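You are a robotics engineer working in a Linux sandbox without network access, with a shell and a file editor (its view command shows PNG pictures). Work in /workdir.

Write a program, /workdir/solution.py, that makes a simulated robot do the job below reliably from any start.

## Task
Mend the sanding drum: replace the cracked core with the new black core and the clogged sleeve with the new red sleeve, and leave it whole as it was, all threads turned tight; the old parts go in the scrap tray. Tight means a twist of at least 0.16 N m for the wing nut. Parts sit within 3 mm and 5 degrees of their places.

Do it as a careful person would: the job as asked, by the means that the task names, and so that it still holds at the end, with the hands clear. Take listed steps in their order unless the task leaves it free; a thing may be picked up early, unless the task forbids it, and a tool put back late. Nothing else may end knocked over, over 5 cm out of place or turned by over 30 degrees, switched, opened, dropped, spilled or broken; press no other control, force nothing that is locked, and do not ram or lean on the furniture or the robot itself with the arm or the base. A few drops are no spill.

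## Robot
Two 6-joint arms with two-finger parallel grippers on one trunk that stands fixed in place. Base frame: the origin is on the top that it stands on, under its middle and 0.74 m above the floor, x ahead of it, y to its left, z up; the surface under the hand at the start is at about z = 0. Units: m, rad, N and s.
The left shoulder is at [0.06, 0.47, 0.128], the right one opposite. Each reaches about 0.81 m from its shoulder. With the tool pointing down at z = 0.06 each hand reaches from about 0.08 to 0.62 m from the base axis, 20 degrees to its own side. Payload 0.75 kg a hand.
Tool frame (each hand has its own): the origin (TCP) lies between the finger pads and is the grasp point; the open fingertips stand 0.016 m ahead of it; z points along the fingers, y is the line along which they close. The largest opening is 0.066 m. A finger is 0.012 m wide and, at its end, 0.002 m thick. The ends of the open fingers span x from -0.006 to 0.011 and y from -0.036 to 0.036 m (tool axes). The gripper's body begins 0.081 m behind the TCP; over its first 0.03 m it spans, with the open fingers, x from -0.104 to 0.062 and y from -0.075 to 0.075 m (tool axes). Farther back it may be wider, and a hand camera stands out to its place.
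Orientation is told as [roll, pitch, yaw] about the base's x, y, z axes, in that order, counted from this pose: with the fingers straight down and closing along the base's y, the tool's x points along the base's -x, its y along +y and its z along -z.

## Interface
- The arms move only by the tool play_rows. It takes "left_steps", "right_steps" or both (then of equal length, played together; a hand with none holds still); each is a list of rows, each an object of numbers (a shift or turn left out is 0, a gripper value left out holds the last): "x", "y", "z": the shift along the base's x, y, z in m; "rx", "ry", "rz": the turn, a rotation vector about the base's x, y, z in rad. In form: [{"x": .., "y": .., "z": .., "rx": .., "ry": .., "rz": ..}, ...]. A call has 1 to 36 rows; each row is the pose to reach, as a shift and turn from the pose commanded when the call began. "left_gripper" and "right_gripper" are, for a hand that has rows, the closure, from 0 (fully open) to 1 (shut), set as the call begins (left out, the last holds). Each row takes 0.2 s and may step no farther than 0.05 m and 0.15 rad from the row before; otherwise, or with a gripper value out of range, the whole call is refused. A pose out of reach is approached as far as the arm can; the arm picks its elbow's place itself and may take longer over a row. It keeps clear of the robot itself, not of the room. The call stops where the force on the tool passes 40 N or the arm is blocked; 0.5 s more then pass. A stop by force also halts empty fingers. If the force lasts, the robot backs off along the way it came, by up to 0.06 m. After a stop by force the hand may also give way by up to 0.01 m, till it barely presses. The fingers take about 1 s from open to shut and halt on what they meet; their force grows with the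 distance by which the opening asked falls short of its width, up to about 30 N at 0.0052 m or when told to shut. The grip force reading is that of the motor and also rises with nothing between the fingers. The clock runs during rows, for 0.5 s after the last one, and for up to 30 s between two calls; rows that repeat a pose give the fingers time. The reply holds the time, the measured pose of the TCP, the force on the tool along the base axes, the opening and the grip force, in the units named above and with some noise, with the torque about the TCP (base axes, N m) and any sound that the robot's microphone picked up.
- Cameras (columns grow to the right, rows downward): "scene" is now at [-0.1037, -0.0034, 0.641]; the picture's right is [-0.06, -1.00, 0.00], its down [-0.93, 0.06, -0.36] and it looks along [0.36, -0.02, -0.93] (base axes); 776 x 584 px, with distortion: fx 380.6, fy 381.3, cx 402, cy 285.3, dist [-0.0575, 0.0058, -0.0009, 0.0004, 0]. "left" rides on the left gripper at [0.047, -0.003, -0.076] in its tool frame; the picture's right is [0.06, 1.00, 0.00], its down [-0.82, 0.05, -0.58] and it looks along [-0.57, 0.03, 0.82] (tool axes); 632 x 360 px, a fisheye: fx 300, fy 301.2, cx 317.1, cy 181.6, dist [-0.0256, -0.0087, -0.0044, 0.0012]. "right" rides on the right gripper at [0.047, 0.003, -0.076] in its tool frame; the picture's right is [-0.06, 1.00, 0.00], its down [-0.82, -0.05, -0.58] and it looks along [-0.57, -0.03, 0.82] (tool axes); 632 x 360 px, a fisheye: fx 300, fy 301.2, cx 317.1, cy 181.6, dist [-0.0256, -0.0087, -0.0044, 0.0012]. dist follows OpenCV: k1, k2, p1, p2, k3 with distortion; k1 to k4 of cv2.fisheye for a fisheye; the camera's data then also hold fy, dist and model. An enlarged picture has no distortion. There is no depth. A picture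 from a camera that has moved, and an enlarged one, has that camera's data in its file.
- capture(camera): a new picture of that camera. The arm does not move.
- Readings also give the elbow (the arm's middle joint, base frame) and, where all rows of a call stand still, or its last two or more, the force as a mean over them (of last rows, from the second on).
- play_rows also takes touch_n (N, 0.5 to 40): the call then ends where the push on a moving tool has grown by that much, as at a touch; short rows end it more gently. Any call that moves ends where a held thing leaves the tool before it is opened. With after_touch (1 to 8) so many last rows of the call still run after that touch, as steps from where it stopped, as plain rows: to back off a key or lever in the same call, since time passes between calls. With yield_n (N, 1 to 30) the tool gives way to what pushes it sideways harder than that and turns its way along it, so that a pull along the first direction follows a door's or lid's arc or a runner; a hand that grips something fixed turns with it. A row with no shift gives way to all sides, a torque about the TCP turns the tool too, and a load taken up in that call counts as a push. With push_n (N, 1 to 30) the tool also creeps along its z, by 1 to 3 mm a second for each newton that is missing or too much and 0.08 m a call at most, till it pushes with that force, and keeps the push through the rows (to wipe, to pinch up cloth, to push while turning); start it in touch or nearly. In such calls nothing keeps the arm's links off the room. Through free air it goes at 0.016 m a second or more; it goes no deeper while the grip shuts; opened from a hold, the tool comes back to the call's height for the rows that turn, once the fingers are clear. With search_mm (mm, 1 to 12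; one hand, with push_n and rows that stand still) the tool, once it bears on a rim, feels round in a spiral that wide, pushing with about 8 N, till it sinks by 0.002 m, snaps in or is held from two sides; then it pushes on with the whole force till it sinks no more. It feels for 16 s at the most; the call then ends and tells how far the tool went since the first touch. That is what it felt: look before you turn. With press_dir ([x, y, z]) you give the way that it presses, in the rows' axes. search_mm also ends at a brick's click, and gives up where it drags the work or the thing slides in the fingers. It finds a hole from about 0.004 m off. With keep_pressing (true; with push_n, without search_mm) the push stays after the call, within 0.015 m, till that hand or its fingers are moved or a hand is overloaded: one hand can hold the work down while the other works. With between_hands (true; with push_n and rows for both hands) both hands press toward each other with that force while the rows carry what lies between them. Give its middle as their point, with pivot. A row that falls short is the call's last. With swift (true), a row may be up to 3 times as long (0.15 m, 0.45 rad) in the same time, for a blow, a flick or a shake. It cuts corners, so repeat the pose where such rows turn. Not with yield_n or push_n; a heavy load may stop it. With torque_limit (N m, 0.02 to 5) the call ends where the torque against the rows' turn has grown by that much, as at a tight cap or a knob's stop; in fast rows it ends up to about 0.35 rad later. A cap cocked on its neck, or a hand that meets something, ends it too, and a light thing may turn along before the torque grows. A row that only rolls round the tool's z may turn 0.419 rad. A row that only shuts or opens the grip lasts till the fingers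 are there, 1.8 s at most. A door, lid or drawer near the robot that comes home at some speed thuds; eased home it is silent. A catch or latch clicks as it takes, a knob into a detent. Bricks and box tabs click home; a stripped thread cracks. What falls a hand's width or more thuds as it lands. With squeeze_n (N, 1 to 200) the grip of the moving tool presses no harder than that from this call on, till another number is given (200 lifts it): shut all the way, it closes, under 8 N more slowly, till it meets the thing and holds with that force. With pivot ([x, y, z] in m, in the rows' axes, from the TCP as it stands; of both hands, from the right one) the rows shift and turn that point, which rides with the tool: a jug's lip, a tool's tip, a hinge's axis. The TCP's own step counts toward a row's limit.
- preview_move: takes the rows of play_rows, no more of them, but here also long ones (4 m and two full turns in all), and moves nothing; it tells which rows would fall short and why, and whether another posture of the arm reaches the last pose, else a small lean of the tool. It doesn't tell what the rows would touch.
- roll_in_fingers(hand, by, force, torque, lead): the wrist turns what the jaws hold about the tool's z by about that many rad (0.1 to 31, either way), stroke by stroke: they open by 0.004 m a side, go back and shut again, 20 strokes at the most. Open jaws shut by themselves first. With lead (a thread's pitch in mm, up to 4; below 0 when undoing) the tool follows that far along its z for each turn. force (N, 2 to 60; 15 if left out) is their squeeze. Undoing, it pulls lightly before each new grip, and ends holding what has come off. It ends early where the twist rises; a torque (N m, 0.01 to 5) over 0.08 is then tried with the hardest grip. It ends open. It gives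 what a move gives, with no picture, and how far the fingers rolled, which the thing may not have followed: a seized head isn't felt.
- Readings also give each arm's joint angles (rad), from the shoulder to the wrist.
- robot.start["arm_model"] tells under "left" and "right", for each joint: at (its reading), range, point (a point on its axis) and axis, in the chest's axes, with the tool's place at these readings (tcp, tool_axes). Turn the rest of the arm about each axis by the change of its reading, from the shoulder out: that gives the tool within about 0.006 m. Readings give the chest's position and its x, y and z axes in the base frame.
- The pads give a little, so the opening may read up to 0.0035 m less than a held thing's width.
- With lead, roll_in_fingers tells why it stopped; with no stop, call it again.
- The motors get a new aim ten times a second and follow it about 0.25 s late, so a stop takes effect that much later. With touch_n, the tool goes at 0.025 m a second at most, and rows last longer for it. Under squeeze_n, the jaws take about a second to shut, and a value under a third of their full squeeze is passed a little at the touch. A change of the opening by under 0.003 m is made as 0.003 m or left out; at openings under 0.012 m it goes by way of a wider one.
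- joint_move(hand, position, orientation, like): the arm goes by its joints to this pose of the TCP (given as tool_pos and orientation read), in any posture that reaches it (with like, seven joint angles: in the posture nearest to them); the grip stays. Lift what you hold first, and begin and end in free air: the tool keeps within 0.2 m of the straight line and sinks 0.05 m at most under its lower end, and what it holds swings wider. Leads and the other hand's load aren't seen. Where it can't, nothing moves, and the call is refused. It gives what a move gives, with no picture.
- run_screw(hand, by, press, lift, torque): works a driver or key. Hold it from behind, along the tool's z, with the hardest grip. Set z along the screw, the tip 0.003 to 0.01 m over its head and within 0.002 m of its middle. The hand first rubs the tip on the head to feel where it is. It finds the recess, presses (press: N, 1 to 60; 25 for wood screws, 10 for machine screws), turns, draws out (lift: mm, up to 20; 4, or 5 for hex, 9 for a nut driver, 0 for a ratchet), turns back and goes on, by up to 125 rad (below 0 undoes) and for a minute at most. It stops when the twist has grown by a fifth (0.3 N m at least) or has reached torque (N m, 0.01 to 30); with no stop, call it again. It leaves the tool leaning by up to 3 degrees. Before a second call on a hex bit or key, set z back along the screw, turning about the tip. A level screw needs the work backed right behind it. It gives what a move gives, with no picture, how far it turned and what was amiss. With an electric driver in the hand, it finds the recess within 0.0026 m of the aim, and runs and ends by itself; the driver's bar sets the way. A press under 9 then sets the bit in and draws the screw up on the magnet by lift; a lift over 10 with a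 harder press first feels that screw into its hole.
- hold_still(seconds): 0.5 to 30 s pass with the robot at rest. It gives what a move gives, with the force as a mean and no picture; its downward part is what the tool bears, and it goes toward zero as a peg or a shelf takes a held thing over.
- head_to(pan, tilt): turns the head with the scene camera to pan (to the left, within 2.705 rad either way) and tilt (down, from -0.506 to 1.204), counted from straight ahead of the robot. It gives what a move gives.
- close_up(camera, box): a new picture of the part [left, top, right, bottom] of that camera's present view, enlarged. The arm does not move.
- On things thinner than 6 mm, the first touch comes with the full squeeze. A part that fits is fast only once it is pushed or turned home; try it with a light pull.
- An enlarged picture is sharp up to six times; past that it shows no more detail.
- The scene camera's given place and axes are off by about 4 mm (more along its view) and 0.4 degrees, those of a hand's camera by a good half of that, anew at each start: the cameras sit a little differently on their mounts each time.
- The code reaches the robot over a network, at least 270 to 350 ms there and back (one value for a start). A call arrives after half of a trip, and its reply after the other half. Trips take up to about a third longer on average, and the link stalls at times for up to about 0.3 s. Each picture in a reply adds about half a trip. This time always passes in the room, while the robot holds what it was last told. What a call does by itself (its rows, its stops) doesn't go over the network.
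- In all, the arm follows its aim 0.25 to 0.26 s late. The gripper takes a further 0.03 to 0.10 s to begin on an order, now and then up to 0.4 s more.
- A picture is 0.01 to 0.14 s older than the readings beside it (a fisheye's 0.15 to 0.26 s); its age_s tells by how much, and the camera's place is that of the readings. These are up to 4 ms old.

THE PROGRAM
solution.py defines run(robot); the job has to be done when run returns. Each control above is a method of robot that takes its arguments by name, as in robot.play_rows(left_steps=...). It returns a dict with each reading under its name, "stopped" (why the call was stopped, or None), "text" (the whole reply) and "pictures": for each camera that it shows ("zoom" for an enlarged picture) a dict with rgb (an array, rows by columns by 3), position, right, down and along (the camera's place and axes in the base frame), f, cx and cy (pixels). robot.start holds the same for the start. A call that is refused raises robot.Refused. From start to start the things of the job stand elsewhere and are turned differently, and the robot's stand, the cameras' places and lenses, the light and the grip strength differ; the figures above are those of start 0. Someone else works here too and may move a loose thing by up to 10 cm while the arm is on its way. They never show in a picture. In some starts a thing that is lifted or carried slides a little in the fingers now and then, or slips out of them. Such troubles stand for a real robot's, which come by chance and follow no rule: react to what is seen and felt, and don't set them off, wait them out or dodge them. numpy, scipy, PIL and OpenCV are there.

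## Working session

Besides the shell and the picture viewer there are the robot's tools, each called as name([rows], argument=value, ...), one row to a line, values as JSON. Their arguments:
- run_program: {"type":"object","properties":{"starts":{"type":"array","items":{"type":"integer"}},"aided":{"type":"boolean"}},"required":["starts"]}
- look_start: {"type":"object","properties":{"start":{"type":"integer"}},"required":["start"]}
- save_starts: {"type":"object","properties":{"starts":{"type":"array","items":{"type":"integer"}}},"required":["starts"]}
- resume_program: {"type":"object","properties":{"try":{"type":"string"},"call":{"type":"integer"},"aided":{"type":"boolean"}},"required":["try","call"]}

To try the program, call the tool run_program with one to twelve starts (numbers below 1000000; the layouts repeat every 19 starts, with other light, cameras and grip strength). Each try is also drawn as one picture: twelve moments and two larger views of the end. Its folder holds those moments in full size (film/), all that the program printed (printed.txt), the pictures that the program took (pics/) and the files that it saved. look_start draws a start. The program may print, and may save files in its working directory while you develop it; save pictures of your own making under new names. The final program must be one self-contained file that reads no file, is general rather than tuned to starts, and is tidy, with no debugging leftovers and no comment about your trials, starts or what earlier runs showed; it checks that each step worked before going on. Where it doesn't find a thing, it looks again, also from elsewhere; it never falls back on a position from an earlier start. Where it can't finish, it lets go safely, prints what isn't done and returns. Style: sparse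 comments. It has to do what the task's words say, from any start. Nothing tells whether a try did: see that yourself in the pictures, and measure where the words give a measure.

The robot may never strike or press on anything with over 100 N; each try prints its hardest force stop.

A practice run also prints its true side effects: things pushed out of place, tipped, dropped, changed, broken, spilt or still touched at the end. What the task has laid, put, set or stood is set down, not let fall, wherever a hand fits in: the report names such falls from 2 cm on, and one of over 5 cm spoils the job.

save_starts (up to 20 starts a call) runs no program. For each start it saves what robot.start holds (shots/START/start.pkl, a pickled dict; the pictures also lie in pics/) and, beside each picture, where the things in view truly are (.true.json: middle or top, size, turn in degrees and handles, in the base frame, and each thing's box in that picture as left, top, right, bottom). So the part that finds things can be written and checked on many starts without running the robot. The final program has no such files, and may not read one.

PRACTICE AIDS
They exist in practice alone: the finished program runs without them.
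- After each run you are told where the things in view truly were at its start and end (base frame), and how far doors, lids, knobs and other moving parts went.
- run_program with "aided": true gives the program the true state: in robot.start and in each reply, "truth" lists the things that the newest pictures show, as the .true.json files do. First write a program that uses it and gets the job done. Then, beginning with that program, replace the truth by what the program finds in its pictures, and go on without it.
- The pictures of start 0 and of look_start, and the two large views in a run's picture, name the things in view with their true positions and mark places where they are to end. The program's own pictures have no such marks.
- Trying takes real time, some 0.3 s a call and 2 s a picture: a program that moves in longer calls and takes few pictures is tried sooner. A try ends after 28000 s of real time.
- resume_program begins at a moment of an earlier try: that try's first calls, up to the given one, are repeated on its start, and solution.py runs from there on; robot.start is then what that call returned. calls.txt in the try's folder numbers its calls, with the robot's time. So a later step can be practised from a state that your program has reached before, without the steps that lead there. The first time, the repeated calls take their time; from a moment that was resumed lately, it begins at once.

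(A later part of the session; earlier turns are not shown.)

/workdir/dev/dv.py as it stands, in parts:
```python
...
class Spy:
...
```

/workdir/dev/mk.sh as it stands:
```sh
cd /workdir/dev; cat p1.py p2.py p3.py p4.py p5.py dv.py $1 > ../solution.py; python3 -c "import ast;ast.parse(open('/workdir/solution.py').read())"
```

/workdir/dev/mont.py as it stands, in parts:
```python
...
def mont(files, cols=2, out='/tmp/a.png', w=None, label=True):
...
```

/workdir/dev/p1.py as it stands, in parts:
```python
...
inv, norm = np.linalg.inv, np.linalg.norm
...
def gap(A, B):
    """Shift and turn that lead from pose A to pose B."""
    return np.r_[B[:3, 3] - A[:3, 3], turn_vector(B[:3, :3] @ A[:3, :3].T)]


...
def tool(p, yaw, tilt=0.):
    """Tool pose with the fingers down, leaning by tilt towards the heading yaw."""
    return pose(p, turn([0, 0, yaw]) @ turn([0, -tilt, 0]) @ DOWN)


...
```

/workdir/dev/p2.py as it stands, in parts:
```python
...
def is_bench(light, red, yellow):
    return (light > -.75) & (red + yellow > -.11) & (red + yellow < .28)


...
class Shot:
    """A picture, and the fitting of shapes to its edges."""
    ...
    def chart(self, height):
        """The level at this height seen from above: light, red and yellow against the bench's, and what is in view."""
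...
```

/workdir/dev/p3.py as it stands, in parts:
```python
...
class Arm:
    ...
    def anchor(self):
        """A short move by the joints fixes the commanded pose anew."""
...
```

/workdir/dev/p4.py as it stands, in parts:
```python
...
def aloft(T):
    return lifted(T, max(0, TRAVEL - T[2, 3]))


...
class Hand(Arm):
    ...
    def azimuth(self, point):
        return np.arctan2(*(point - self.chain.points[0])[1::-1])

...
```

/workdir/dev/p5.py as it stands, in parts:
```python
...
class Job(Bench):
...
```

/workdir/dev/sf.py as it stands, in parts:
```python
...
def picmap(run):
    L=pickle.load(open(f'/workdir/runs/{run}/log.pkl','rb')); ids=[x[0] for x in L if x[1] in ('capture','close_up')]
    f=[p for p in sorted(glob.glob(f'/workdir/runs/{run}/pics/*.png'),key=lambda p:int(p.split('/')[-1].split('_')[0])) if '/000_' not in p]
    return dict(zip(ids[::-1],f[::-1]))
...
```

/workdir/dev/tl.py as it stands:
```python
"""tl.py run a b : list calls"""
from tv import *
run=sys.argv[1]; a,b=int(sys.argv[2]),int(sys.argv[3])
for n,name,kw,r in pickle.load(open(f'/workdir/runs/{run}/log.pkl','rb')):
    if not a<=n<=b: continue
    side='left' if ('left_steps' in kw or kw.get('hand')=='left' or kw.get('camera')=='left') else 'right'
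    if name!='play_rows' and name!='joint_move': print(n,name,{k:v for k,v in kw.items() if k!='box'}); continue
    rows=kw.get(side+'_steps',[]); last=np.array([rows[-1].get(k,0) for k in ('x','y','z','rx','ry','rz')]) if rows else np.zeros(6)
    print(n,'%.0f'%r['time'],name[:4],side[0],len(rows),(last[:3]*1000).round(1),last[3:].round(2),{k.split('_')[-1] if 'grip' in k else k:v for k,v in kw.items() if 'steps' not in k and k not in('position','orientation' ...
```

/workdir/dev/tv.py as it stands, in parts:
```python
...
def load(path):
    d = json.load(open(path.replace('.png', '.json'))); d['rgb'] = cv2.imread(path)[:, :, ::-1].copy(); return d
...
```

```bash
cd /workdir/dev; python3 tl.py 023_start39 210 228 | cut -c1-230;  python3 tl.py 023_start39 252 260 | cut -c1-230; echo; python3 tl.py 023_start45 120 137 | cut -c1-230; sed -n '66,80p' ../runs/023_start45/trace.txt | cut -c1-200
```

```text
210 466 play r 8 [ -2.6   2.6 103.2] [0.01 0.   0.03] {} -> [ 148.8 -300.7  205.7] [ 0.07 -0.55  1.24] F [-1.4, 0.4, -4.5] T -0.1 w 0.066 0.2  
211 470 play r 15 [ 154.1 -161.9  110.5] [-0.32  0.45 -1.27] {} -> [ 304.4 -460.9  319. ] [ 0.04 -0.03 -0.05] F [-3.9, 0.7, -5.2] T -0.01 w 0.066 0.1  
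212 474 play l 15 [-102.3  -68.4 -208.8] [ 0.01  0.02 -1.27] {} -> [198.6 402.9 115.6] [ 0.02  0.01 -1.29] F [0.9, 0.0, 4.0] T -0.03 w 0.066 0.1  
213 close_up {'camera': 'left'}
214 476 play l 4 [  0.3  -7.6 -33.2] [0. 0. 0.] {} -> [198.1 396.   82.9] [ 0.02  0.   -1.29] F [1.3, 0.0, 3.4] T -0.01 w 0.066 0.0  
215 close_up {'camera': 'left'}
216 478 play l 2 [ 6.5 -7.6  3.2] [-0.01 -0.01 -0.  ] {} -> [200.3 392.1  81.8] [ 0.01  0.01 -1.29] F [-3.6, 2.8, -1.0] T -0.05 w 0.066 0.0  
217 480 play l 2 [ -4.6   2.2 -14.4] [ 0.01  0.01 -0.  ] {} -> [199.8 391.8  72.8] [ 0.01  0.01 -1.29] F [1.6, -0.3, 3.1] T 0.0 w 0.066 0.0  
218 481 play l 4 [ -0.2  -0.2 -13.2] [-0.  0. -0.] {} -> [199.7 391.8  66.1] [ 0.01  0.01 -1.29] F [-0.1, -1.2, 4.3] T 0.06 w 0.066 0.0  
219 484 play l 11 [  0.8   0.6 152.5] [-0.01 -0.02  0.01] {} -> [199.2 392.9 212.3] [ 0.01  0.01 -1.28] F [0.2, 1.3, -5.4] T -0.02 w 0.066 0.1  
220 487 play l 8 [ -6.1  16.6 -96.8] [0.01 0.02 0.  ] {} -> [193.6 406.7 122.1] [ 0.01  0.01 -1.28] F [-0.5, -0.2, 3.8] T 0.07 w 0.066 0.0  
221 close_up {'camera': 'left'}
222 490 play l 4 [  2.3 -10.9 -35.8] [0. 0. 0.] {} -> [197.2 397.4  86.4] [ 0.01  0.01 -1.28] F [0.8, -0.1, 3.0] T 0.0 w 0.066 0.1  
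223 close_up {'camera': 'left'}
224 491 play l 2 [ 4.2 -7.  -0.5] [-0.   -0.01 -0.  ] {} -> [197.7 392.5  81.7] [ 0.    0.02 -1.28] F [-3.1, 3.9, -1.3] T 0.02 w 0.066 0.0  
225 493 play l 2 [ -2.    0.7 -12.3] [ 0.    0.   -0.01] {} -> [199.2 391.2  74. ] [ 0.01  0.01 -1.29] F [0.9, -1.2, 3.6] T -0.04 w 0.066 0.0  
226 494 play l 4 [-0.2  0.6 -9.3] [-0.  0.  0.] {} -> [198.9 392.   66.1] [ 0.01  0.01 -1.29] F [0.2, -0.3, 3.0] T -0.01 w 0.066 0.0  
227 496 play l 4 [ -0.4  -0.2 -10.4] [ 0. -0. -0.] {} -> [198.7 392.1  65.9] [ 0.01  0.01 -1.29] F [-0.1, -0.5, 3.6] T 0.01 w 0.066 0.1  
228 499 play l 11 [  3.3  -0.2 159.7] [-0.01 -0.02  0.01] {} -> [201.3 392.5 219.9] [ 0.01  0.01 -1.28] F [-2.2, 1.2, -6.1] T -0.02 w 0.066 0.1  
252 538 play l 10 [ 16.4  -7.8 156.1] [-0.02 -0.04  0.01] {} -> [210.  386.5 224.5] [ 0.03 -0.01 -1.27] F [-2.5, 2.0, -5.8] T -0.04 w 0.066 0.1  
253 545 play l 29 [ -11.9  -35.6 -120.2] [ 0.05 -0.51  2.67] {} -> [200.2 350.4 111.1] [ 0.05 -0.39  1.43] F [0.3, -0.9, 3.9] T 0.04 w 0.066 0.1  
254 close_up {'camera': 'left'}
255 548 play l 4 [ -0.3  21.  -15.8] [-0.06 -0.04 -0.01] {} -> [200.2 370.1  93.7] [ 0.01 -0.34  1.44] F [3.5, -5.9, 1.3] T 0.08 w 0.066 0.0  
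256 close_up {'camera': 'left'}
257 550 play l 3 [ 0.7 22.6  0.6] [ 0.01  0.   -0.02] {} -> [201.5 392.8  94.9] [ 0.01 -0.35  1.42] F [3.1, -3.2, 2.3] T 0.07 w 0.066 0.0  
258 551 play l 2 [ -5.3   5.6 -18.5] [0.04 0.04 0.  ] {} -> [198.9 397.1  85.4] [ 0.03 -0.38  1.42] F [0.3, -0.3, 4.6] T 0.07 w 0.066 0.1  
259 552 play l 4 [-2.5  4.1 -2.8] [ 0.02  0.03 -0.03] {} -> [197.4 399.   85.3] [ 0.05 -0.38  1.39] F [0.9, -0.9, -1.3] T -0.01 w 0.066 0.1  
260 555 play l 10 [ 18.8 -12.7 149.4] [ 0.01 -0.03 -0.01] {} -> [214.5 386.1 230.9] [ 0.04 -0.4   1.39] F [-1.1, 2.5, -5.8] T -0.06 w 0.066 0.1  

120 286 play r 20 [ -75.4  511.4 -140.1] [ 0.22 -0.3   1.3 ] {} -> [228.5  28.3 177.5] [-0.1  -0.35  1.36] F [0.1, 0.0, 2.6] T -0.06 w 0.0659 0.0  
121 close_up {'camera': 'right'}
122 288 play r 3 [ 1.3 -2.6 43.7] [ 0.04 -0.01 -0.01] {} -> [228.9  27.9 203.4] [-0.1  -0.36  1.35] F [0.4, 2.2, -3.4] T 0.01 w 0.0659 0.1  
123 290 play r 7 [ 20.6  69.5 -49.6] [-0.01  0.   -0.02] {} -> [251.4  96.3 152.6] [-0.11 -0.36  1.33] F [5.0, 16.9, 2.9] T -0.05 w 0.0659 0.0  
124 292 play r 2 [ -0.7   2.  -31.8] [-0.03  0.01  0.01] {} -> [251.3  97.2 139.8] [-0.1  -0.35  1.34] F [1.1, 1.3, 3.3] T -0.03 w 0.0659 0.0  
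125 293 play r 4 [ 1.7 -0.7 -3.3] [ 0.02 -0.01 -0.  ] {} -> [251.2  98.  130.6] [-0.11 -0.35  1.34] F [2.2, 7.0, 3.2] T -0.02 w 0.0659 0.1  
126 295 play r 5 [ -0.5   0.3 -12.6] [0. 0. 0.] {} -> [251.   98.2 121.6] [-0.11 -0.36  1.34] F [1.2, 3.4, 2.3] T -0.03 w 0.0659 0.1  
127 298 play r 7 [ 2.5  1.2 80.6] [-0.    0.   -0.03] {} -> [252.9  99.6 200.7] [-0.11 -0.36  1.32] F [-3.1, -15.5, -5.1] T 0.05 w 0.0659 0.0  
128 304 play r 6 [-25.6 -68.8 -26.5] [-0.01  0.    0.03] {} -> [228.4  30.8 176. ] [-0.1  -0.35  1.34] F [1.4, 2.5, 3.3] T -0.01 w 0.0659 0.1  
129 close_up {'camera': 'right'}
130 307 play r 3 [ 1.5 -1.3 41.8] [ 0.03 -0.01 -0.01] {} -> [227.7  31.3 201.2] [-0.1  -0.35  1.34] F [-0.4, 2.3, -3.3] T 0.03 w 0.0659 0.1  
131 309 play r 7 [ 23.   66.4 -48. ] [ 0.   -0.   -0.01] {} -> [251.1  96.1 154. ] [-0.11 -0.36  1.33] F [5.8, 17.4, 2.4] T -0.04 w 0.0659 0.1  
132 310 play r 2 [ -3.6   2.9 -28.3] [-0.03  0.01  0.01] {} -> [249.7  96.5 140.9] [-0.1  -0.35  1.34] F [-3.3, -11.2, -2.5] T -0.01 w 0.0659 0.0  
133 312 play r 4 [  1.5  -0.6 -13.5] [-0. -0.  0.] {} -> [250.   96.  127.1] [-0.11 -0.35  1.34] F [1.8, 3.8, 3.1] T -0.03 w 0.0659 0.1  
134 314 play r 4 [ -0.5   0.5 -13. ] [0. 0. 0.] {} -> [249.4  97.3 117.8] [-0.1  -0.36  1.34] F [0.4, 1.1, 3.9] T -0.05 w 0.0659 0.0  
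135 316 play r 5 [ -0.    0.3 -13. ] [ 0. -0.  0.] {} -> [249.6  98.7 104.3] [-0.1  -0.36  1.35] F [-0.2, 2.1, 3.4] T 0.01 w 0.0659 0.0  
136 317 play r 2 [ 0.1  0.3 17.4] [ 0.03 -0.01 -0.  ] {} -> [249.4  97.6 103.4] [-0.1  -0.36  1.35] F [1.3, 3.7, -3.6] T 0.02 w 0.0659 0.0  
137 319 play r 1 [0. 0. 0.] [0. 0. 0.] {'squeeze_n': 8, 'gripper': 1.0} -> [249.6  97.3 102.4] [-0.11 -0.36  1.35] F [4.6, 15.4, 1.8] T -0.02 w 0.0507 5.9  
117 270s   carry washer [354 226   6] y-52.0 t0
118 274s STEP carry clogged sleeve tray
118 274s   plan ('clogged sleeve', 'tray') -> right yaw 1.25 tilt 0.35 end 0.35
121 286s     fit see_stand q0.83 [249.4  97.1  -2. ] r[0.9 0.1 0.6] d [ 0.5  2.5 -2.5]
121 286s   see_stand r [247.   95.7  -1.8] r[0.  0.  1.4] off [-22.  -4.  -9.  88.  22.  34.] nut z145.3 yaw -5 n2 
126 295s MISHAP pick Mishap('the fingers came down on something') ['pick:1052', 'enclose:619']
127 298s STEP carry clogged sleeve tray
127 298s   plan ('clogged sleeve', 'tray') -> right yaw 1.25 tilt 0.35 end 0.35
129 304s     fit see_stand q0.82 [246.8  97.3  -1.7] r[ 0.6 -0.   1.5] d [-0.1  1.6  0.1]
129 304s   see_stand r [246.5  95.4  -1.5] r[0.  0.  1.8] off [-23.  -5.  -9.  89.  24.  27.] nut z145.3 yaw -5 n2 
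136 317s   settle miss [0.5 0.4 1.5] r [246.9  95.6 107.3] F[ 1.3  3.7 -3.6] w0.0659 
138 323s   pick r [245.   94.7 171.8] r[ 0.1  0.3 71.5] F[ -5.8 -15.9  -5.8] w0.0506 clogged sleeve [250  90 198] y-90.0 t0
140 327s     match see_held q0.92 [ 127.9 -149.2   69.4] r[ 0.2 -0.7 77.2] d [1.6 0.5 2.9]
140 327s   see_held r [ 127.9 -149.2   69.4] r[ 0.2 -0.7 77.2] F[0.6 0.9 3.9] w0.0506 clogged sleeve [ 129 -155   92] y-84.0 t0
140 327s     fit tray_in_place q0.91 [ 115.2 -182.8   -1.3] r[ 0. -0. 62.] d [ 5.1 -1.  -1.3]
```

```bash
cd /workdir/runs; sed -n '95,122p;163,180p' 023_start47/trace.txt | cut -c1-230; echo; sed -n '180,200p' 023_start46/trace.txt | cut -c1-230; echo; sed -n '96,108p' 023_start40/trace.txt | cut -c1-230;  echo; sed -n '96,108p' 023_start49/trace.txt | cut -c1-230
```

```text
175 394s     match see_part q1.00 [132.9 -16.    0.8] r[-0.9  0.4  0.2] d [ 0.6 -2.   0.8]
175 394s   see_part black core [131 -12  25] y65.0 t0
177 396s     match see_part q0.99 [133.2 -15.7   0.5] r[-1.   0.4 -0.9] d [ 0.3  0.2 -0.3]
177 396s   see_part black core [131 -12  25] y65.0 t0
183 406s   settle miss [ 0.4 -0.2 -1.1] r [133.8 -16.   31.8] F[1.2 2.9 0.8] w0.0655 
185 413s   pick r [132.3 -14.6 171.3] r[ -0.2   0.2 152.6] F[ 0.   1.  -5.8] w0.0437 black core [131 -12 196] y65.0 t0
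187 417s     match see_held q0.92 [254.3  44.9 173.8] r[ 1.1  0.1 69.3] d [ 0.4  1.9 -0.4]
187 417s   see_held r [254.3  44.9 173.8] r[ 1.1  0.1 69.3] F[-4.7 -9.5 -4.4] w0.0437 black core [254  46 199] y-17.0 t2
187 417s     fit thread_on q0.98 [249.7  35.5   0.2] r[ 0.   0.  -0.8] d [-1.2  2.1 -0.7]
189 421s   settle miss [-0.3  0.4  0.4] r [249.5  35.9 160.6] r[ 0.1 -0.2 69.3] F[ 4.1 13.6  2.6] w0.0437 black core [249  37 186] y-17.0 t1
196 434s   release r [251.6  39.1  73.9] r[ 0.7 -1.  69.5] F[-0.1  1.6  4.8] w0.0456 black core [250  39  99] y-17.0 t0
201 442s     fit see_stand q0.69 [252.5  40.   -1.8] r[ 2.1  0.1 -0.7] d [ 2.7  4.7 -2. ]
201 442s     fit see_stand q0.63 [251.2  39.5  -1.3] r[ 0.8  0.3 -0.6] d [ 1.5  4.1 -1.5]
201 442s   see_stand r [252.4  35.   -1.7] r[ 0.   0.  -0.1] off [  2.  -3. -17.   1.  10.  31.] nut z145.3 yaw -5 n0 
201 442s MISHAP carry Mishap('the black core is not in its place') ['carry:1168']
202 444s STEP carry black core stand
202 444s STEP search black core
205 453s     fit see_stand q0.63 [252.7  38.2   0.7] r[ 0.2  0.4 -0.9] d [-0.3 -0.   0.7]
205 453s     fit see_stand q1.00 [252.8  38.1   0.1] r[-0.2 -0.2 -0.9] d [-0.2 -0.1  0.1]
205 453s   see_stand l [252.3  38.6   0. ] r[ 0.   0.  -0.9] off [   9.   -1.    3.    8.  -38. -106.] nut z145.3 yaw -6 n1 
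205 453s   search on stack black core [250  40  99] y-17.0 t0
205 453s   plan ('black core', 'stand') -> left yaw -1.15 tilt 0.00 end 0.00
207 456s     fit see_stand q1.00 [252.9  38.4   0. ] r[-0.2 -0.1 -0.9] d [ 0.6 -0.2 -0. ]
207 456s   see_stand l [252.6  38.8   0. ] r[ 0.   0.  -0.9] off [   9.   -0.    3.    8.  -38. -106.] nut z145.3 yaw -6 n1 
214 467s   settle miss [-0.4  0.   0.4] l [253.4  36.1 106.2] F[  4.6 -10.3  -0.7] w0.0660 
216 473s   pick l [253.2  38.6 170.1] r[ -0.1   0.3 -66.2] F[-5.  10.6 -4.9] w0.0444 black core [250  40 195] y-17.0 t0
218 475s     match see_held q0.67 [261.7  11.6 173.6] r[ -1.3  -2.2 -65.6] d [-0.1 -1.4 -0.3]
218 475s   see_held l [261.7  11.6 173.6] r[ -1.3  -2.2 -65.6] F[-5.2 13.5 -7.7] w0.0444 black core [259  15 199] y-17.0 t0
288 595s   carry washer [250  40 130] y-90.0 t0
288 595s STEP carry wing nut stand
288 595s   plan ('wing nut', 'stand') -> left yaw 0.40 tilt 0.00 end 0.00
290 600s     match see_part q0.89 [131.2 129.3  -0. ] r[ 0.  -0.1 22.5] d [ 0.2 -0.2 -0.1]
290 600s   see_part wing nut [128 130  12] y114.0 t0
292 603s     match see_part q0.17 [118.2 102.5  -0.2] r[ 0.  -0.  22.6] d [-13.  -26.8  -0.1]
292 603s     recognise see_part q0.28 [111.7 140.5  13. ] r[ -1.1  97.6 -21.7] at [131 129   0]
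292 603s MISHAP see_part Mishap('the wing nut is not where it was') ['see_part:1029']
293 608s STEP carry wing nut stand
293 608s STEP search wing nut
297 614s     recognise search q0.34 [ 60.7 363.2   8.3] r[ 24.6  22.4 -88.3] at [ 75 350   0]
298 614s     recognise search q0.21 [-103.9  415.6    6.2] r[  34.    13.8 -129. ] at [-90 410   0]
299 614s     recognise search q0.74 [ 207.  -257.7    8.5] r[  3.9  36.7 -11.6] at [ 210 -260    0]
299 614s   search [ 206.  -256.8   10.7] r[  3.9  36.7 -11.6] foot [ 211 -258    4] wing nut [159 191  12] y114.0 t0
299 614s   plan ('wing nut', 'stand') -> NONE
299 614s   plan ('wing nut', 'bench') -> NONE
299 614s MISHAP carry Trouble('no hand can get at the wing nut') ['carry:1165']
299 614s TROUBLE put on the wing nut no hand can get at the wing nut

299 574s   pick r [297.7 -56.6 182.8] r[ 0.2  0.1 59.4] F[ -5.5 -10.3  -6.1] w0.0456 wing nut [299 -59 195] y-31.0 t0
301 576s     match see_held q0.83 [314.6 -34.6 175.3] r[-0.3  1.  60.8] d [ 1.  -0.6  0.6]
301 576s   see_held r [314.6 -34.6 175.3] r[-0.3  1.  60.8] F[ -7.8 -12.6  -7.1] w0.0456 wing nut [315 -36 187] y-30.0 t0
301 576s     fit thread_on q0.94 [299.7 -58.9   0.4] r[-0.2  0.   1.1] d [ 0.7 -0.9 -0.3]
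303 579s   settle miss [-0.2  0.1  0.2] r [299.6 -58.4 160.6] r[-0.1  0.1 60. ] F[ 7.9 12.7  2.9] w0.0456 wing nut [300 -60 172] y-31.0 t1
305 583s   release r [300.2 -58.1 145.9] r[ 0.3 -0.5 59.9] F[ 3.6  4.3 14.3] w0.0456 wing nut [300 -60 158] y-31.0 t0
310 589s     fit see_stand q0.69 [300.3 -58.   -1.5] r[-0.1 -0.2  0.8] d [ 0.5  0.4 -2. ]
310 589s     fit see_stand q0.73 [300.3 -58.1  -1. ] r[-0.1 -0.3  0.8] d [ 0.5  0.4 -1.4]
310 589s     likeliest see_stand q0.92 [299.8 -58.1 145.1] r[-0.2 -0.1 59. ]
310 589s   see_stand r [299.6 -57.8  -1. ] r[0.  0.  0.9] off [  1.   6. -10.   8.   4.  46.] nut z146.1 yaw -31 n4 wing nut [300 -60 158] y-31.0 t0
310 589s   carry wing nut [300 -60 158] y-31.0 t0
310 589s MISHAP tighten Mishap('the wing nut had come off') ['tighten:1000']
310 589s STEP tighten
312 591s     fit see_stand q0.84 [298.9 -58.3   0.4] r[0.  0.1 1. ] d [-0.7 -0.4  1.4]
312 591s     fit see_stand q0.84 [298.9 -58.3   0.5] r[0.  0.1 1.1] d [-0.7 -0.4  1.5]
312 591s     likeliest see_stand q0.88 [299.4 -58.6 145.6] r[-0.   0.3 59.2]
312 591s   see_stand r [299.1 -58.3   0.5] r[0. 0. 1.] off [  1.   6. -10.   8.   4.  47.] nut z145.1 yaw -31 n4 wing nut [300 -60 158] y-31.0 t0
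319 605s   settle miss [0.3 0.5 0.4] r [299.5 -57.8 160.9] F[3.4 6.1 3.9] w0.0655 
348 740s    STOP stopped in row 28 (right hand): the torque grew by the amount asked; the commanded pose is now the measured one
369 767s     fit see_stand q0.91 [299.  -58.3   0.1] r[-0.   0.1  1. ] d [-0.1  0.1 -0.4]
369 767s     fit see_stand q0.90 [299.  -58.3   0.2] r[-0.   0.1  1. ] d [-0.1  0.  -0.3]

174 381s STEP carry black core stand
174 381s   plan ('black core', 'stand') -> left yaw -0.28 tilt 0.00 end 0.00
177 390s     match see_part q0.00 [408.4 123.1  -0. ] r[-0. -0.  0.] d [0. 0. 0.]
177 390s     recognise see_part q0.07 [389.5 109.1  22.9] r[-60.6  75.1  60. ] at [408 123   0]
177 390s MISHAP see_part Mishap('the black core is not where it was') ['see_part:1029']
178 394s STEP carry black core stand
178 394s STEP search black core
182 399s     recognise search q0.99 [383.1 189.8   2.5] r[-0.2  0.5  0.7] at [380 190   0]
182 399s   search [384.8 190.5   0.2] r[0.  0.  0.7] foot [385 190   0] black core [383 191  25] y-115.0 t0
182 399s   plan ('black core', 'stand') -> left yaw -0.71 tilt 0.00 end 0.00
184 406s     match see_part q1.00 [386.7 194.9  -0.9] r[-0.1  0.1  0.9] d [ 1.9  4.4 -1.1]
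184 406s   see_part black core [383 191  25] y-115.0 t0
186 408s     match see_part q1.00 [386.7 195.1  -0.9] r[-0.1  0.1  1.1] d [ 0.   0.2 -0. ]

166 355s STEP carry black core stand
166 355s   plan ('black core', 'stand') -> left yaw -1.00 tilt 0.35 end 0.35
169 365s     match see_part q0.10 [207.1 308.7  -0.1] r[ 0.  -0.1 -0.4] d [-39.3  15.9  -0.1]
169 365s     recognise see_part q0.04 [244.5 286.7  20.4] r[-110.    29.1  111.4] at [246 293   0]
169 365s MISHAP see_part Mishap('the black core is not where it was') ['see_part:1029']
170 369s STEP carry black core stand
170 369s STEP search black core
174 373s     recognise search q0.93 [166.2 330.9   4.6] r[-2.6  2.4  1.1] at [165 330   0]
174 373s   search [167.5 332.7   1.3] r[0.  0.  1.1] foot [168 333   1] black core [176 332  25] y-169.0 t0
174 373s   plan ('black core', 'stand') -> left yaw -2.89 tilt 0.35 end 0.35
176 383s     match see_part q1.00 [174.8 337.   -1. ] r[-0.2  0.1  1.6] d [ 7.3  4.4 -2.2]
176 383s   see_part black core [176 332  25] y-169.0 t0
178 386s     match see_part q1.00 [174.8 336.9  -0.8] r[-0.2  0.1  1.2] d [ 0.  -0.2  0.1]
```

```bash
cd /workdir/runs; sed -n '160,181p' 023_start46/trace.txt | cut -c1-230; cd ../dev; python3 - <<'EOF'
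from tv import *
L=pickle.load(open('/workdir/runs/023_start39/log.pkl','rb'))
for n,name,kw,r in L:
    if n in (212,214,216,217,218,226,227,253,255,257,258,259): print(n,r['left_joint angles'],r['left_elbow'],r['left_tool_pos'],[k for k in r if not k.startswith(('left','right'))])
st=pickle.load(open('/workdir/shots/1/start.pkl','rb'))
print(st['arm_model']['left'])
EOF
tail -n +215 ../runs/023_start39/calls.txt | head -8 | cut -c1-300
```

```text
282 550s     likeliest see_stand q0.91 [299.  -58.6 145.5] r[-0.   0.3 59.3]
282 550s   see_stand r [298.8 -58.4   0.5] r[0.  0.  1.1] off [  1.   6. -10.   8.   5.  47.] nut z145.0 yaw -31 n4 wing nut [300 -60 158] y-31.0 t0
282 550s   carry wing nut [300 -60 158] y-31.0 t0
282 550s STEP tighten
284 552s     fit see_stand q0.89 [298.7 -58.3   0.4] r[0.  0.1 1.1] d [-0.   0.  -0.1]
284 552s     fit see_stand q0.52 [298.7 -58.3  -0.5] r[-0.7  0.5  1.1] d [-0.1  0.  -0.9]
284 552s     likeliest see_stand q0.40 [299.5 -56.5 134.9] r[-0.5  0.7 44.2]
284 552s   see_stand r [300.  -56.6  -0.5] r[0.  0.  1.1] off [  1.   6. -10.   8.   4.  47.] nut z145.0 yaw -31 n3 
284 552s STEP carry wing nut stand
284 552s STEP search wing nut
286 554s     fit see_stand q0.52 [300.2 -58.   -2.1] r[-0.7  0.2  0.8] d [ 0.1 -1.4 -1.7]
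286 554s     fit see_stand q0.88 [299.  -58.    0.7] r[0.1 0.1 1. ] d [-1.  -1.4  1.2]
286 554s     likeliest see_stand q0.89 [299.5 -58.4 145.7] r[-0.   0.2 59.2]
286 554s   see_stand r [299.2 -58.1   0.7] r[0. 0. 1.] off [  1.   6. -10.   8.   4.  47.] nut z145.0 yaw -31 n4 wing nut [300 -60 158] y-31.0 t0
286 554s   search on stack wing nut [300 -60 158] y-31.0 t0
286 554s   plan ('wing nut', 'stand') -> right yaw 1.00 tilt 0.00 end 0.00
288 556s     fit see_stand q0.87 [299.  -57.8   0.7] r[0.1 0.  1.1] d [-0.2  0.3  0.1]
288 556s     likeliest see_stand q0.89 [299.4 -58.2 145.6] r[-0.1  0.2 59. ]
288 556s   see_stand r [299.  -58.    0.7] r[0. 0. 1.] off [  1.   6. -10.   8.   4.  47.] nut z144.9 yaw -31 n4 wing nut [300 -60 158] y-31.0 t0
297 570s   settle miss [-0.3 -0.3 -0.4] r [300.3 -55.7 166.2] F[-2.2 -4.3 -4.7] w0.0655 
299 574s   pick r [297.7 -56.6 182.8] r[ 0.2  0.1 59.4] F[ -5.5 -10.3  -6.1] w0.0456 wing nut [299 -59 195] y-31.0 t0
301 576s     match see_held q0.83 [314.6 -34.6 175.3] r[-0.3  1.  60.8] d [ 1.  -0.6  0.6]
212 [0.471, -0.651, 0.0, 2.519, -0.016, 1.269, -0.815] [-0.0601, 0.5307, 0.4028] [0.1986, 0.4029, 0.1156] ['stopped', 'time', 'chest position', 'chest axes', 'head pan, tilt', 'truth']
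214 [0.51, -0.585, 0.0, 2.597, -0.017, 1.122, -0.773] [-0.0412, 0.527, 0.411] [0.1981, 0.396, 0.0829] ['stopped', 'time', 'chest position', 'chest axes', 'head pan, tilt', 'truth']
216 [0.525, -0.559, 0.0, 2.587, -0.016, 1.115, -0.759] [-0.0339, 0.524, 0.414] [0.2003, 0.3921, 0.0818] ['stopped', 'time', 'chest position', 'chest axes', 'head pan, tilt', 'truth']
217 [0.525, -0.543, 0.0, 2.611, -0.016, 1.07, -0.757] [-0.03, 0.5222, 0.416] [0.1998, 0.3918, 0.0728] ['stopped', 'time', 'chest position', 'chest axes', 'head pan, tilt', 'truth']
218 [0.527, -0.527, 0.0, 2.627, -0.016, 1.038, -0.756] [-0.026, 0.5201, 0.4169] [0.1997, 0.3918, 0.0661] ['stopped', 'time', 'chest position', 'chest axes', 'head pan, tilt', 'truth']
226 [0.529, -0.531, 0.0, 2.628, -0.016, 1.042, -0.756] [-0.0269, 0.5209, 0.417] [0.1989, 0.392, 0.0661] ['stopped', 'time', 'chest position', 'chest axes', 'head pan, tilt', 'truth']
227 [0.529, -0.531, 0.0, 2.63, -0.016, 1.042, -0.756] [-0.0269, 0.5209, 0.417] [0.1987, 0.3921, 0.0659] ['stopped', 'time', 'chest position', 'chest axes', 'head pan, tilt', 'truth']
253 [0.956, -0.283, 0.0, 2.328, -0.232, 1.422, 2.464] [0.045, 0.492, 0.433] [0.2002, 0.3504, 0.1111] ['stopped', 'time', 'chest position', 'chest axes', 'head pan, tilt', 'truth']
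255 [0.895, -0.349, 0.0, 2.438, -0.244, 1.312, 2.429] [0.0309, 0.506, 0.4301] [0.2002, 0.3701, 0.0937] ['stopped', 'time', 'chest position', 'chest axes', 'head pan, tilt', 'truth']
257 [0.829, -0.41, 0.0, 2.484, -0.272, 1.314, 2.354] [0.0162, 0.518, 0.4268] [0.2015, 0.3928, 0.0949] ['stopped', 'time', 'chest position', 'chest axes', 'head pan, tilt', 'truth']
258 [0.829, -0.386, 0.0, 2.508, -0.279, 1.293, 2.367] [0.021, 0.5119, 0.4281] [0.1989, 0.3971, 0.0854] ['stopped', 'time', 'chest position', 'chest axes', 'head pan, tilt', 'truth']
259 [0.829, -0.382, 0.0, 2.508, -0.279, 1.306, 2.346] [0.0219, 0.5122, 0.429] [0.1974, 0.399, 0.0853] ['stopped', 'time', 'chest position', 'chest axes', 'head pan, tilt', 'truth']
{'at': [0.51976, -0.21241, 0.0, 1.5242, 0.00105, 1.84359, 0.51801], 'range': [[-3.05433, 3.05433], [-1.81514, 1.22173], [0.0, 0.0], [0.03491, 3.10669], [-3.05433, 3.05433], [-1.8326, 2.19911], [-3.05433, 3.05433]], 'point': [[0.06, 0.47, -0.048], [0.06, 0.47, 0.0], [0.06, 0.47, 0.0], [0.0556, 0.4725, 0.3058], [0.2234, 0.3765, 0.3571], [0.3073, 0.3285, 0.3827], [0.306, 0.3291, 0.2779]], 'axis': [[0.0, 0.0, -1.0], [0.4966, 0.868, 0.0], [0.0, 0.0, 0.0], [0.4966, 0.868, 0.0], [-0.839, 0.4801, -0.2561], [0.4969, 0.8678, -0.0011], [0.0125, -0.0059, 0.9999]], 'slides': [False, False, False, False, False, False, False], 'tcp': [0.3049, 0.3297, 0.183], 'tool_axes': [[-0.9999, 0.0012, 0.0117], [0.0012, 1.0, 0.0059], [-0.0117, 0.0059, -0.9999]]}
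215 476.8 s close_up
216 478.3 s play_rows
217 479.6 s play_rows
218 481.2 s play_rows
219 484.3 s play_rows
220 487.1 s play_rows
221 487.5 s close_up
222 489.5 s play_rows
```

View /workdir/runs/023_start39/film.png

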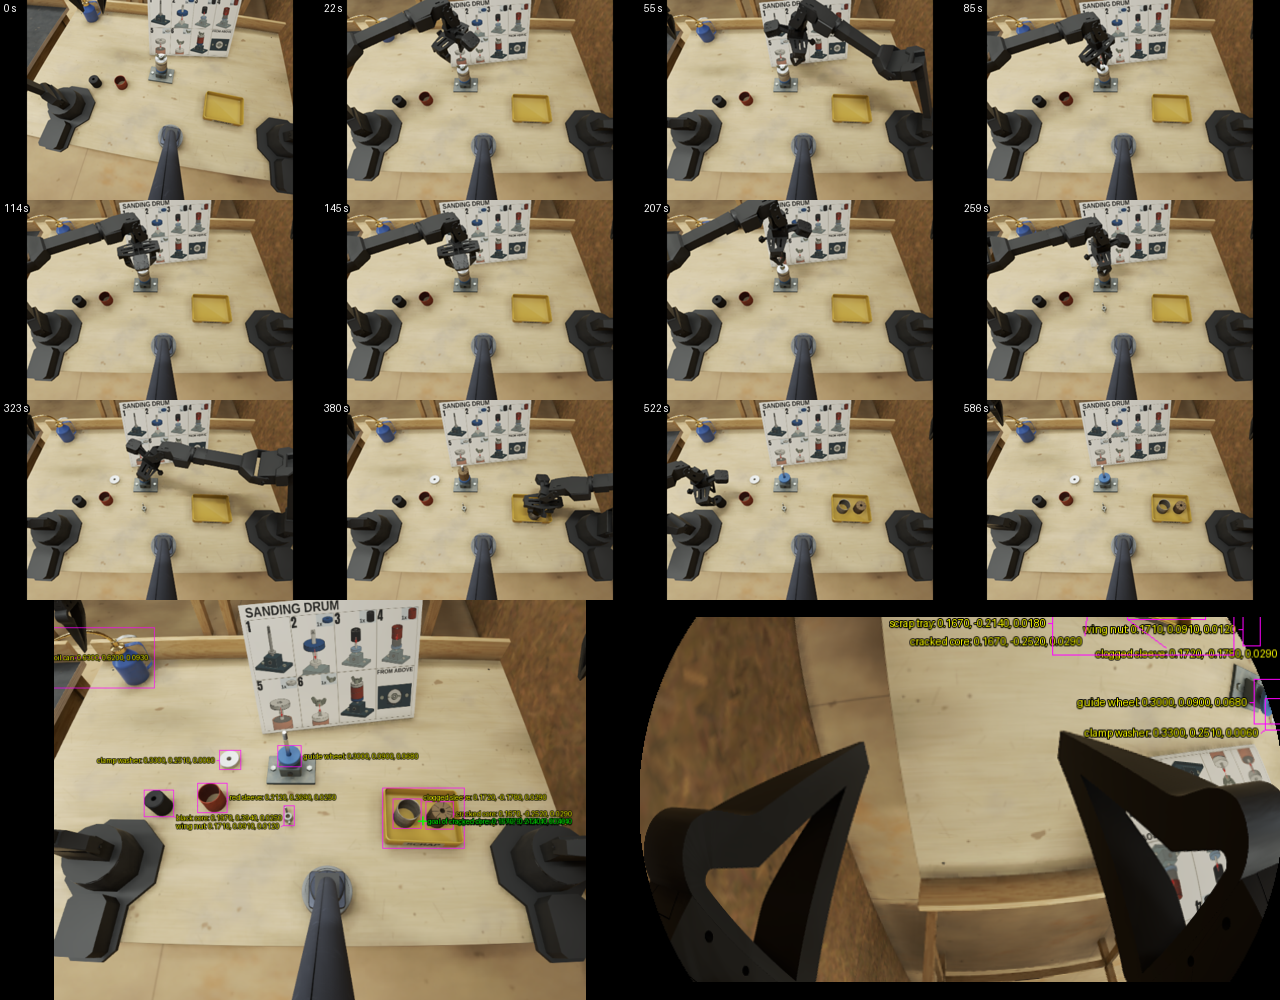

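```bash
cd /workdir/dev; cat > e15.py <<'EOF'
def run(robot):
    b = Spy(robot); job = Job(b); h = job.hands[0]
    def pv(*poses):
        rows = [dict(zip(('x', 'y', 'z', 'rx', 'ry', 'rz'), map(float, gap(h.command, T)))) for T in poses]
        return robot.preview_move(left_steps=rows)
    h.anchor()
    T = tool([.1975, .3925, .03], -1.26)
    r = pv(aloft(T), T); print({k: v for k, v in r.items() if k not in ('pictures', 'truth')})
    T = tool([.25, .3925, .03], -1.26)
    r = pv(aloft(T), T); print({k: v for k, v in r.items() if k not in ('pictures', 'truth')})
    T = tool([.85, .3925, .03], -1.26)
    r = pv(aloft(T), T); print(r['text'])
    T = tool([.03, .1, .03], -1.26)
    r = pv(aloft(T), T); print(r['text'])
    T = tool([.3, -.4, .3], -1.26)
    r = pv(aloft(T), T); print(r['text'])
    t0 = time.time()
    for tw in (-2.25, -1.5, -.75, 0, .75, 1.5, 2.25):
        T = tool([.1975, .3925, .03], h.azimuth([.1975, .3925, .03]) + tw)
        print(tw, pv(aloft(T), T)['text'])
    print(time.time() - t0)
EOF
sh mk.sh e15.py
```

```text
(no output)
```

run_program(starts=[39], aided=true)

```text
start 39: the program ran to its end; ended at 6 s after 13 calls; force stops 0; side effects: none; picture: runs/024_start39/film.png
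truly, at the start (base frame, m): guide wheel middle [0.3, 0.09, 0.068], turned -90.0 degrees; black core middle [0.197, 0.394, 0.025], turned 142.0 degrees; red sleeve middle [0.212, 0.269, 0.025], turned 114.0 degrees; clamp washer middle [0.3, 0.09, 0.13], turned -90.0 degrees; wing nut middle [0.3, 0.09, 0.149], turned -90.0 degrees; clogged sleeve middle [0.3, 0.09, 0.099], turned -90.0 degrees; scrap tray top [0.167, -0.215, 0.004], turned -93.0 degrees; scrap tray middle [0.167, -0.215, 0.018], turned -93.0 degrees
truly, at the end (base frame, m): guide wheel middle [0.3, 0.09, 0.068], turned -90.0 degrees; black core middle [0.197, 0.394, 0.025], turned 142.0 degrees; red sleeve middle [0.212, 0.269, 0.025], turned 114.0 degrees; clamp washer middle [0.3, 0.09, 0.13], turned -90.0 degrees; wing nut middle [0.3, 0.09, 0.149], turned -90.0 degrees; clogged sleeve middle [0.3, 0.09, 0.099], turned -90.0 degrees; scrap tray top [0.167, -0.215, 0.004], turned -93.0 degrees; scrap tray middle [0.167, -0.215, 0.018], turned -93.0 degrees
{'stopped': None, 'text': "left hand would fall short: row 2 (row 2: the arm would meet the robot's body; short by 0.039 m and 0.0 rad; no clear posture reaches the last pose from here; it does with the tool turned by [0.122, 0.227, 0.0] rad about the base axes)", 'left hand would fall short': "row 2 (row 2: the arm would meet the robot's body; short by 0.039 m and 0.0 rad; no clear posture reaches the last pose from here; it does with the tool turned by [0.122, 0.227, 0.0] rad about the base axes)"}
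{'stopped': None, 'text': 'every row is in reach', 'every row is in reach': ''}
left hand would fall short: row 1, 2 (row 1: joint 5 at its end (1 is at the shoulder); short by 0.343 m and 0.733 rad; no clear posture reaches the last pose from here)
every row is in reach
left hand would fall short: row 1, 2 (row 1: joint 5 at its end (1 is at the shoulder); short by 0.511 m and 0.908 rad; no clear posture reaches the last pose from here)
-2.25 left hand would fall short: row 2 (row 2: the arm would meet the robot's body; short by 0.041 m and 0.0 rad; no clear posture reaches the last pose from here; it does with the tool turned by [0.489, 0.192, 0.0] rad about the base axes)
-1.5 left hand would fall short: row 2 (row 2: the arm would meet the robot's body; short by 0.049 m and 0.0 rad; no clear posture reaches the last pose from here; it does with the tool turned by [0.227, 0.471, 0.0] rad about the base axes)
-0.75 left hand would fall short: row 2 (row 2: the arm would meet the robot's body; short by 0.039 m and 0.0 rad; no clear posture reaches the last pose from here; it does with the tool turned by [0.122, 0.227, 0.0] rad about the base axes)
0 every row is in reach
0.75 left hand would fall short: row 2 (row 2: the arm would meet the robot's body; short by 0.03 m and 0.0 rad; no clear posture reaches the last pose from here; it does with the tool turned by [-0.07, 0.262, 0.0] rad about the base axes)
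1.5 left hand would fall short: row 2 (row 2: the arm would meet the robot's body; short by 0.059 m and 0.0 rad; no clear posture reaches the last pose from here; it does with the tool turned by [-0.105, 0.506, 0.0] rad about the base axes)
2.25 left hand would fall short: row 2 (row 2: the arm would meet the robot's body; short by 0.04 m and 0.0 rad; no clear posture reaches the last pose from here; it does with the tool turned by [-0.087, 0.524, 0.0] rad about the base axes)
4.374121427536011
```

```bash
cd /workdir/dev; python3 sf.py 3 620 023_start47:201,297,299 023_start46:284 023_start47:292; python3 tl.py 023_start47 292 299 | cut -c1-150; python3 - <<'EOF'
from sf import *
print({k:v for k,v in picmap('023_start47').items() if k>290})
EOF
```

```text
292 close_up {'camera': 'left'}
293 608 play l 10 [ -0.3   1.1 146.5] [-0.03 -0.01  0.  ] {} -> [131.9 136.1 208.8] [ 0.03 -0.02  0.51] F [-0.3, -0.7, -4.7] T -0.01 w 0.066 0.0  
294 612 play l 16 [162.  338.4 105.6] [ 0.    0.03 -0.39] {} -> [292.7 474.4 322.4] [0.01 0.03 0.12] F [-4.4, 0.2, -5.8] T 0.04 w 0.066 0.0  
295 head_to {'pan': 0.0, 'tilt': 1.1}
296 capture {'camera': 'scene'}
297 close_up {'camera': 'scene'}
298 close_up {'camera': 'scene'}
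299 close_up {'camera': 'scene'}
{299: '/workdir/runs/023_start47/pics/345_zoom.png', 298: '/workdir/runs/023_start47/pics/344_zoom.png', 297: '/workdir/runs/023_start47/pics/343_zoom.png', 296: '/workdir/runs/023_start47/pics/342_scene.png', 292: '/workdir/runs/023_start47/pics/337_zoom.png'}
```

View /tmp/a.png

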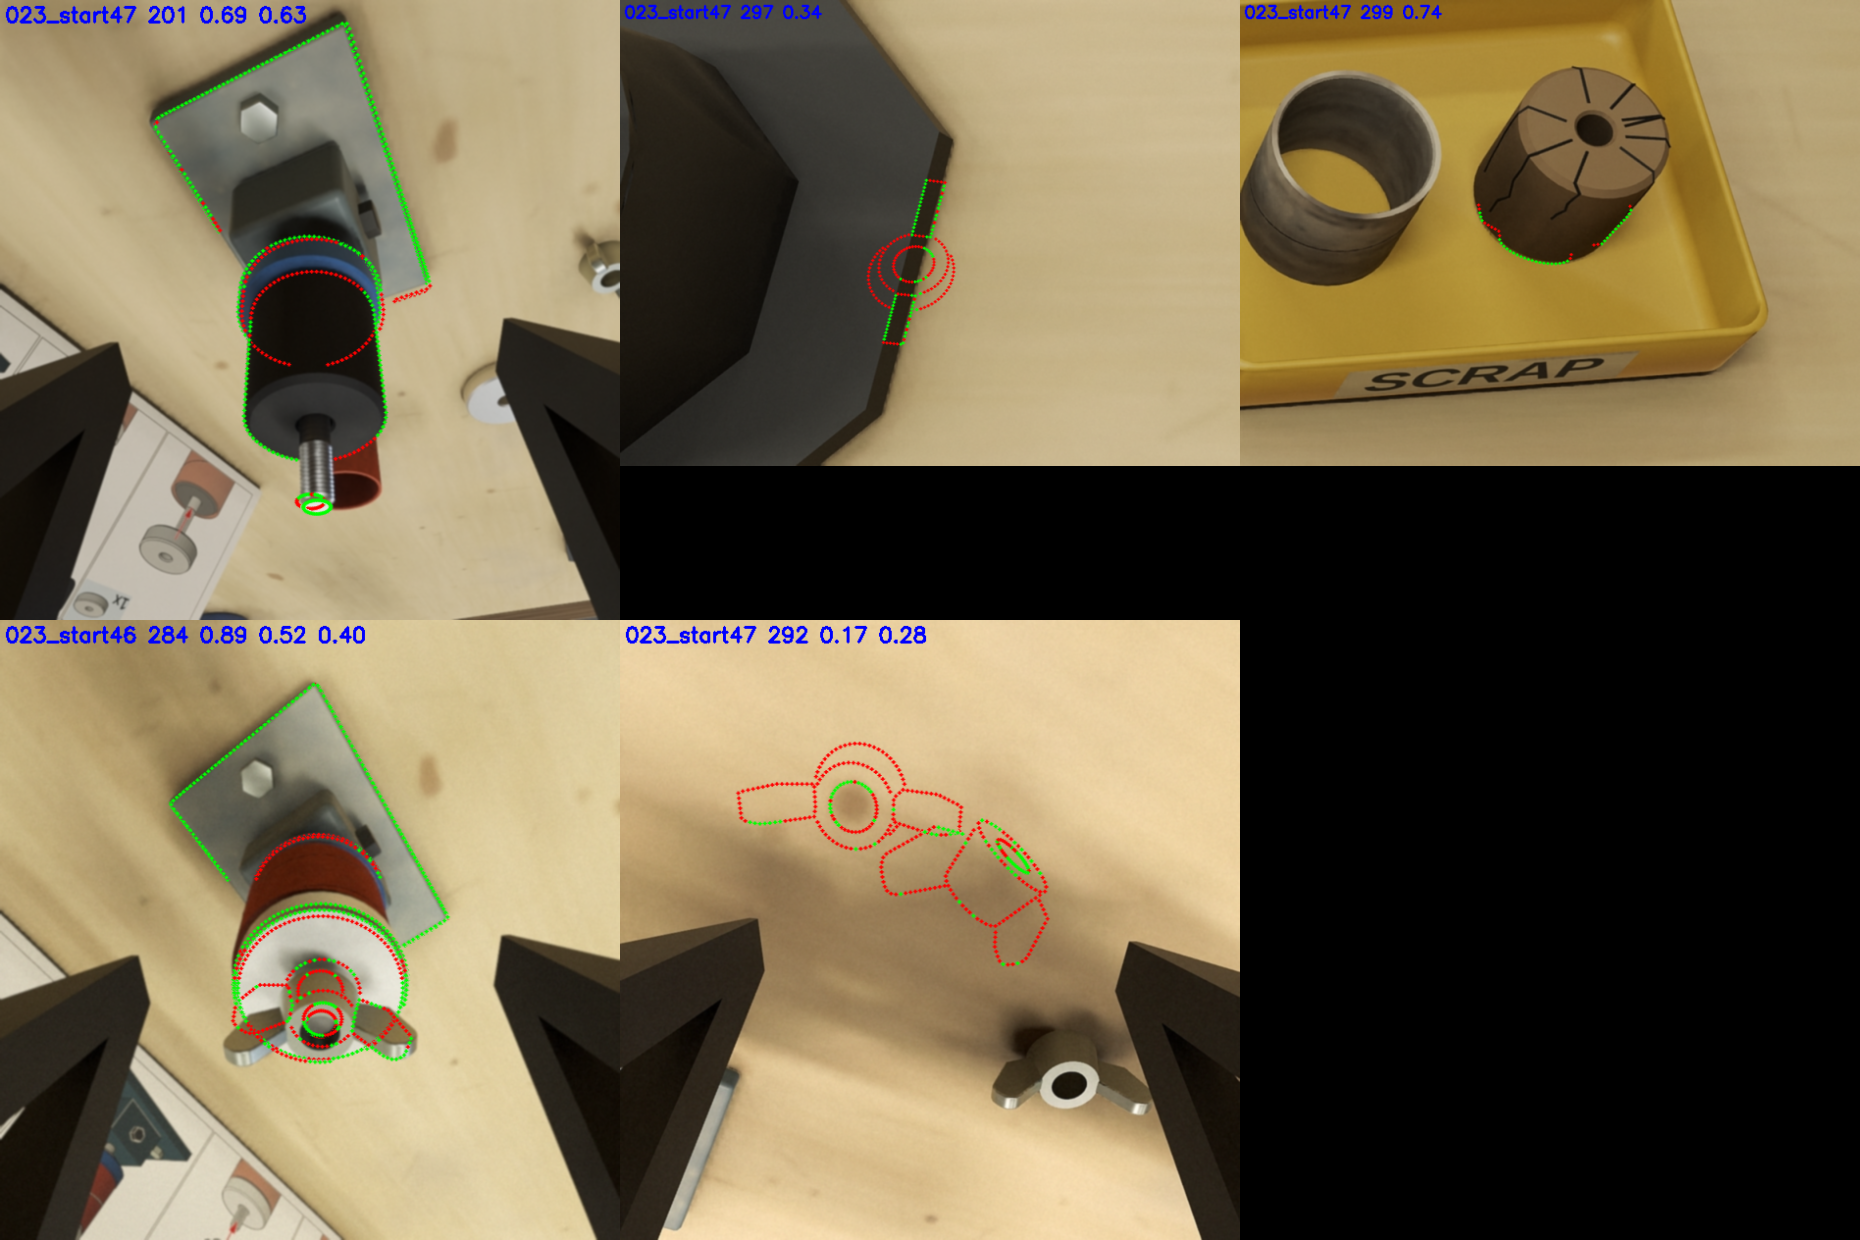

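```bash
cd /workdir/dev; cat > t17.py <<'EOF'
from sf import *
run=sys.argv[1]
pm=picmap(run); L=pickle.load(open(f'/workdir/runs/{run}/log.pkl','rb'))
caps=[x[0] for x in L if x[1]=='capture']
a=load(pm[caps[0]]); b=load(pm[int(sys.argv[2])])
A,B=Shot(a),Shot(b)
print(gap(A.T,B.T))
ta,_=A.chart(.012); tb,seen=B.chart(.012)
mask=~is_bench(*tb)&(norm(tb-ta,axis=0)>.2)&seen
d=norm(np.log(A.image+12)-np.log(B.image+12),axis=2)
up=lambda m: cv2.cvtColor(cv2.resize((m[::-1,::-1]*255).clip(0,255).astype(np.uint8),None,fx=2,fy=2),cv2.COLOR_GRAY2BGR)
mont([a['rgb'][...,::-1],b['rgb'][...,::-1],cv2.cvtColor((d*400).clip(0,255).astype(np.uint8),cv2.COLOR_GRAY2BGR),up(mask*1.)],2,w=900)
EOF
python3 t17.py 023_start47 296
```

```text
[0. 0. 0. 0. 0. 0.]
```

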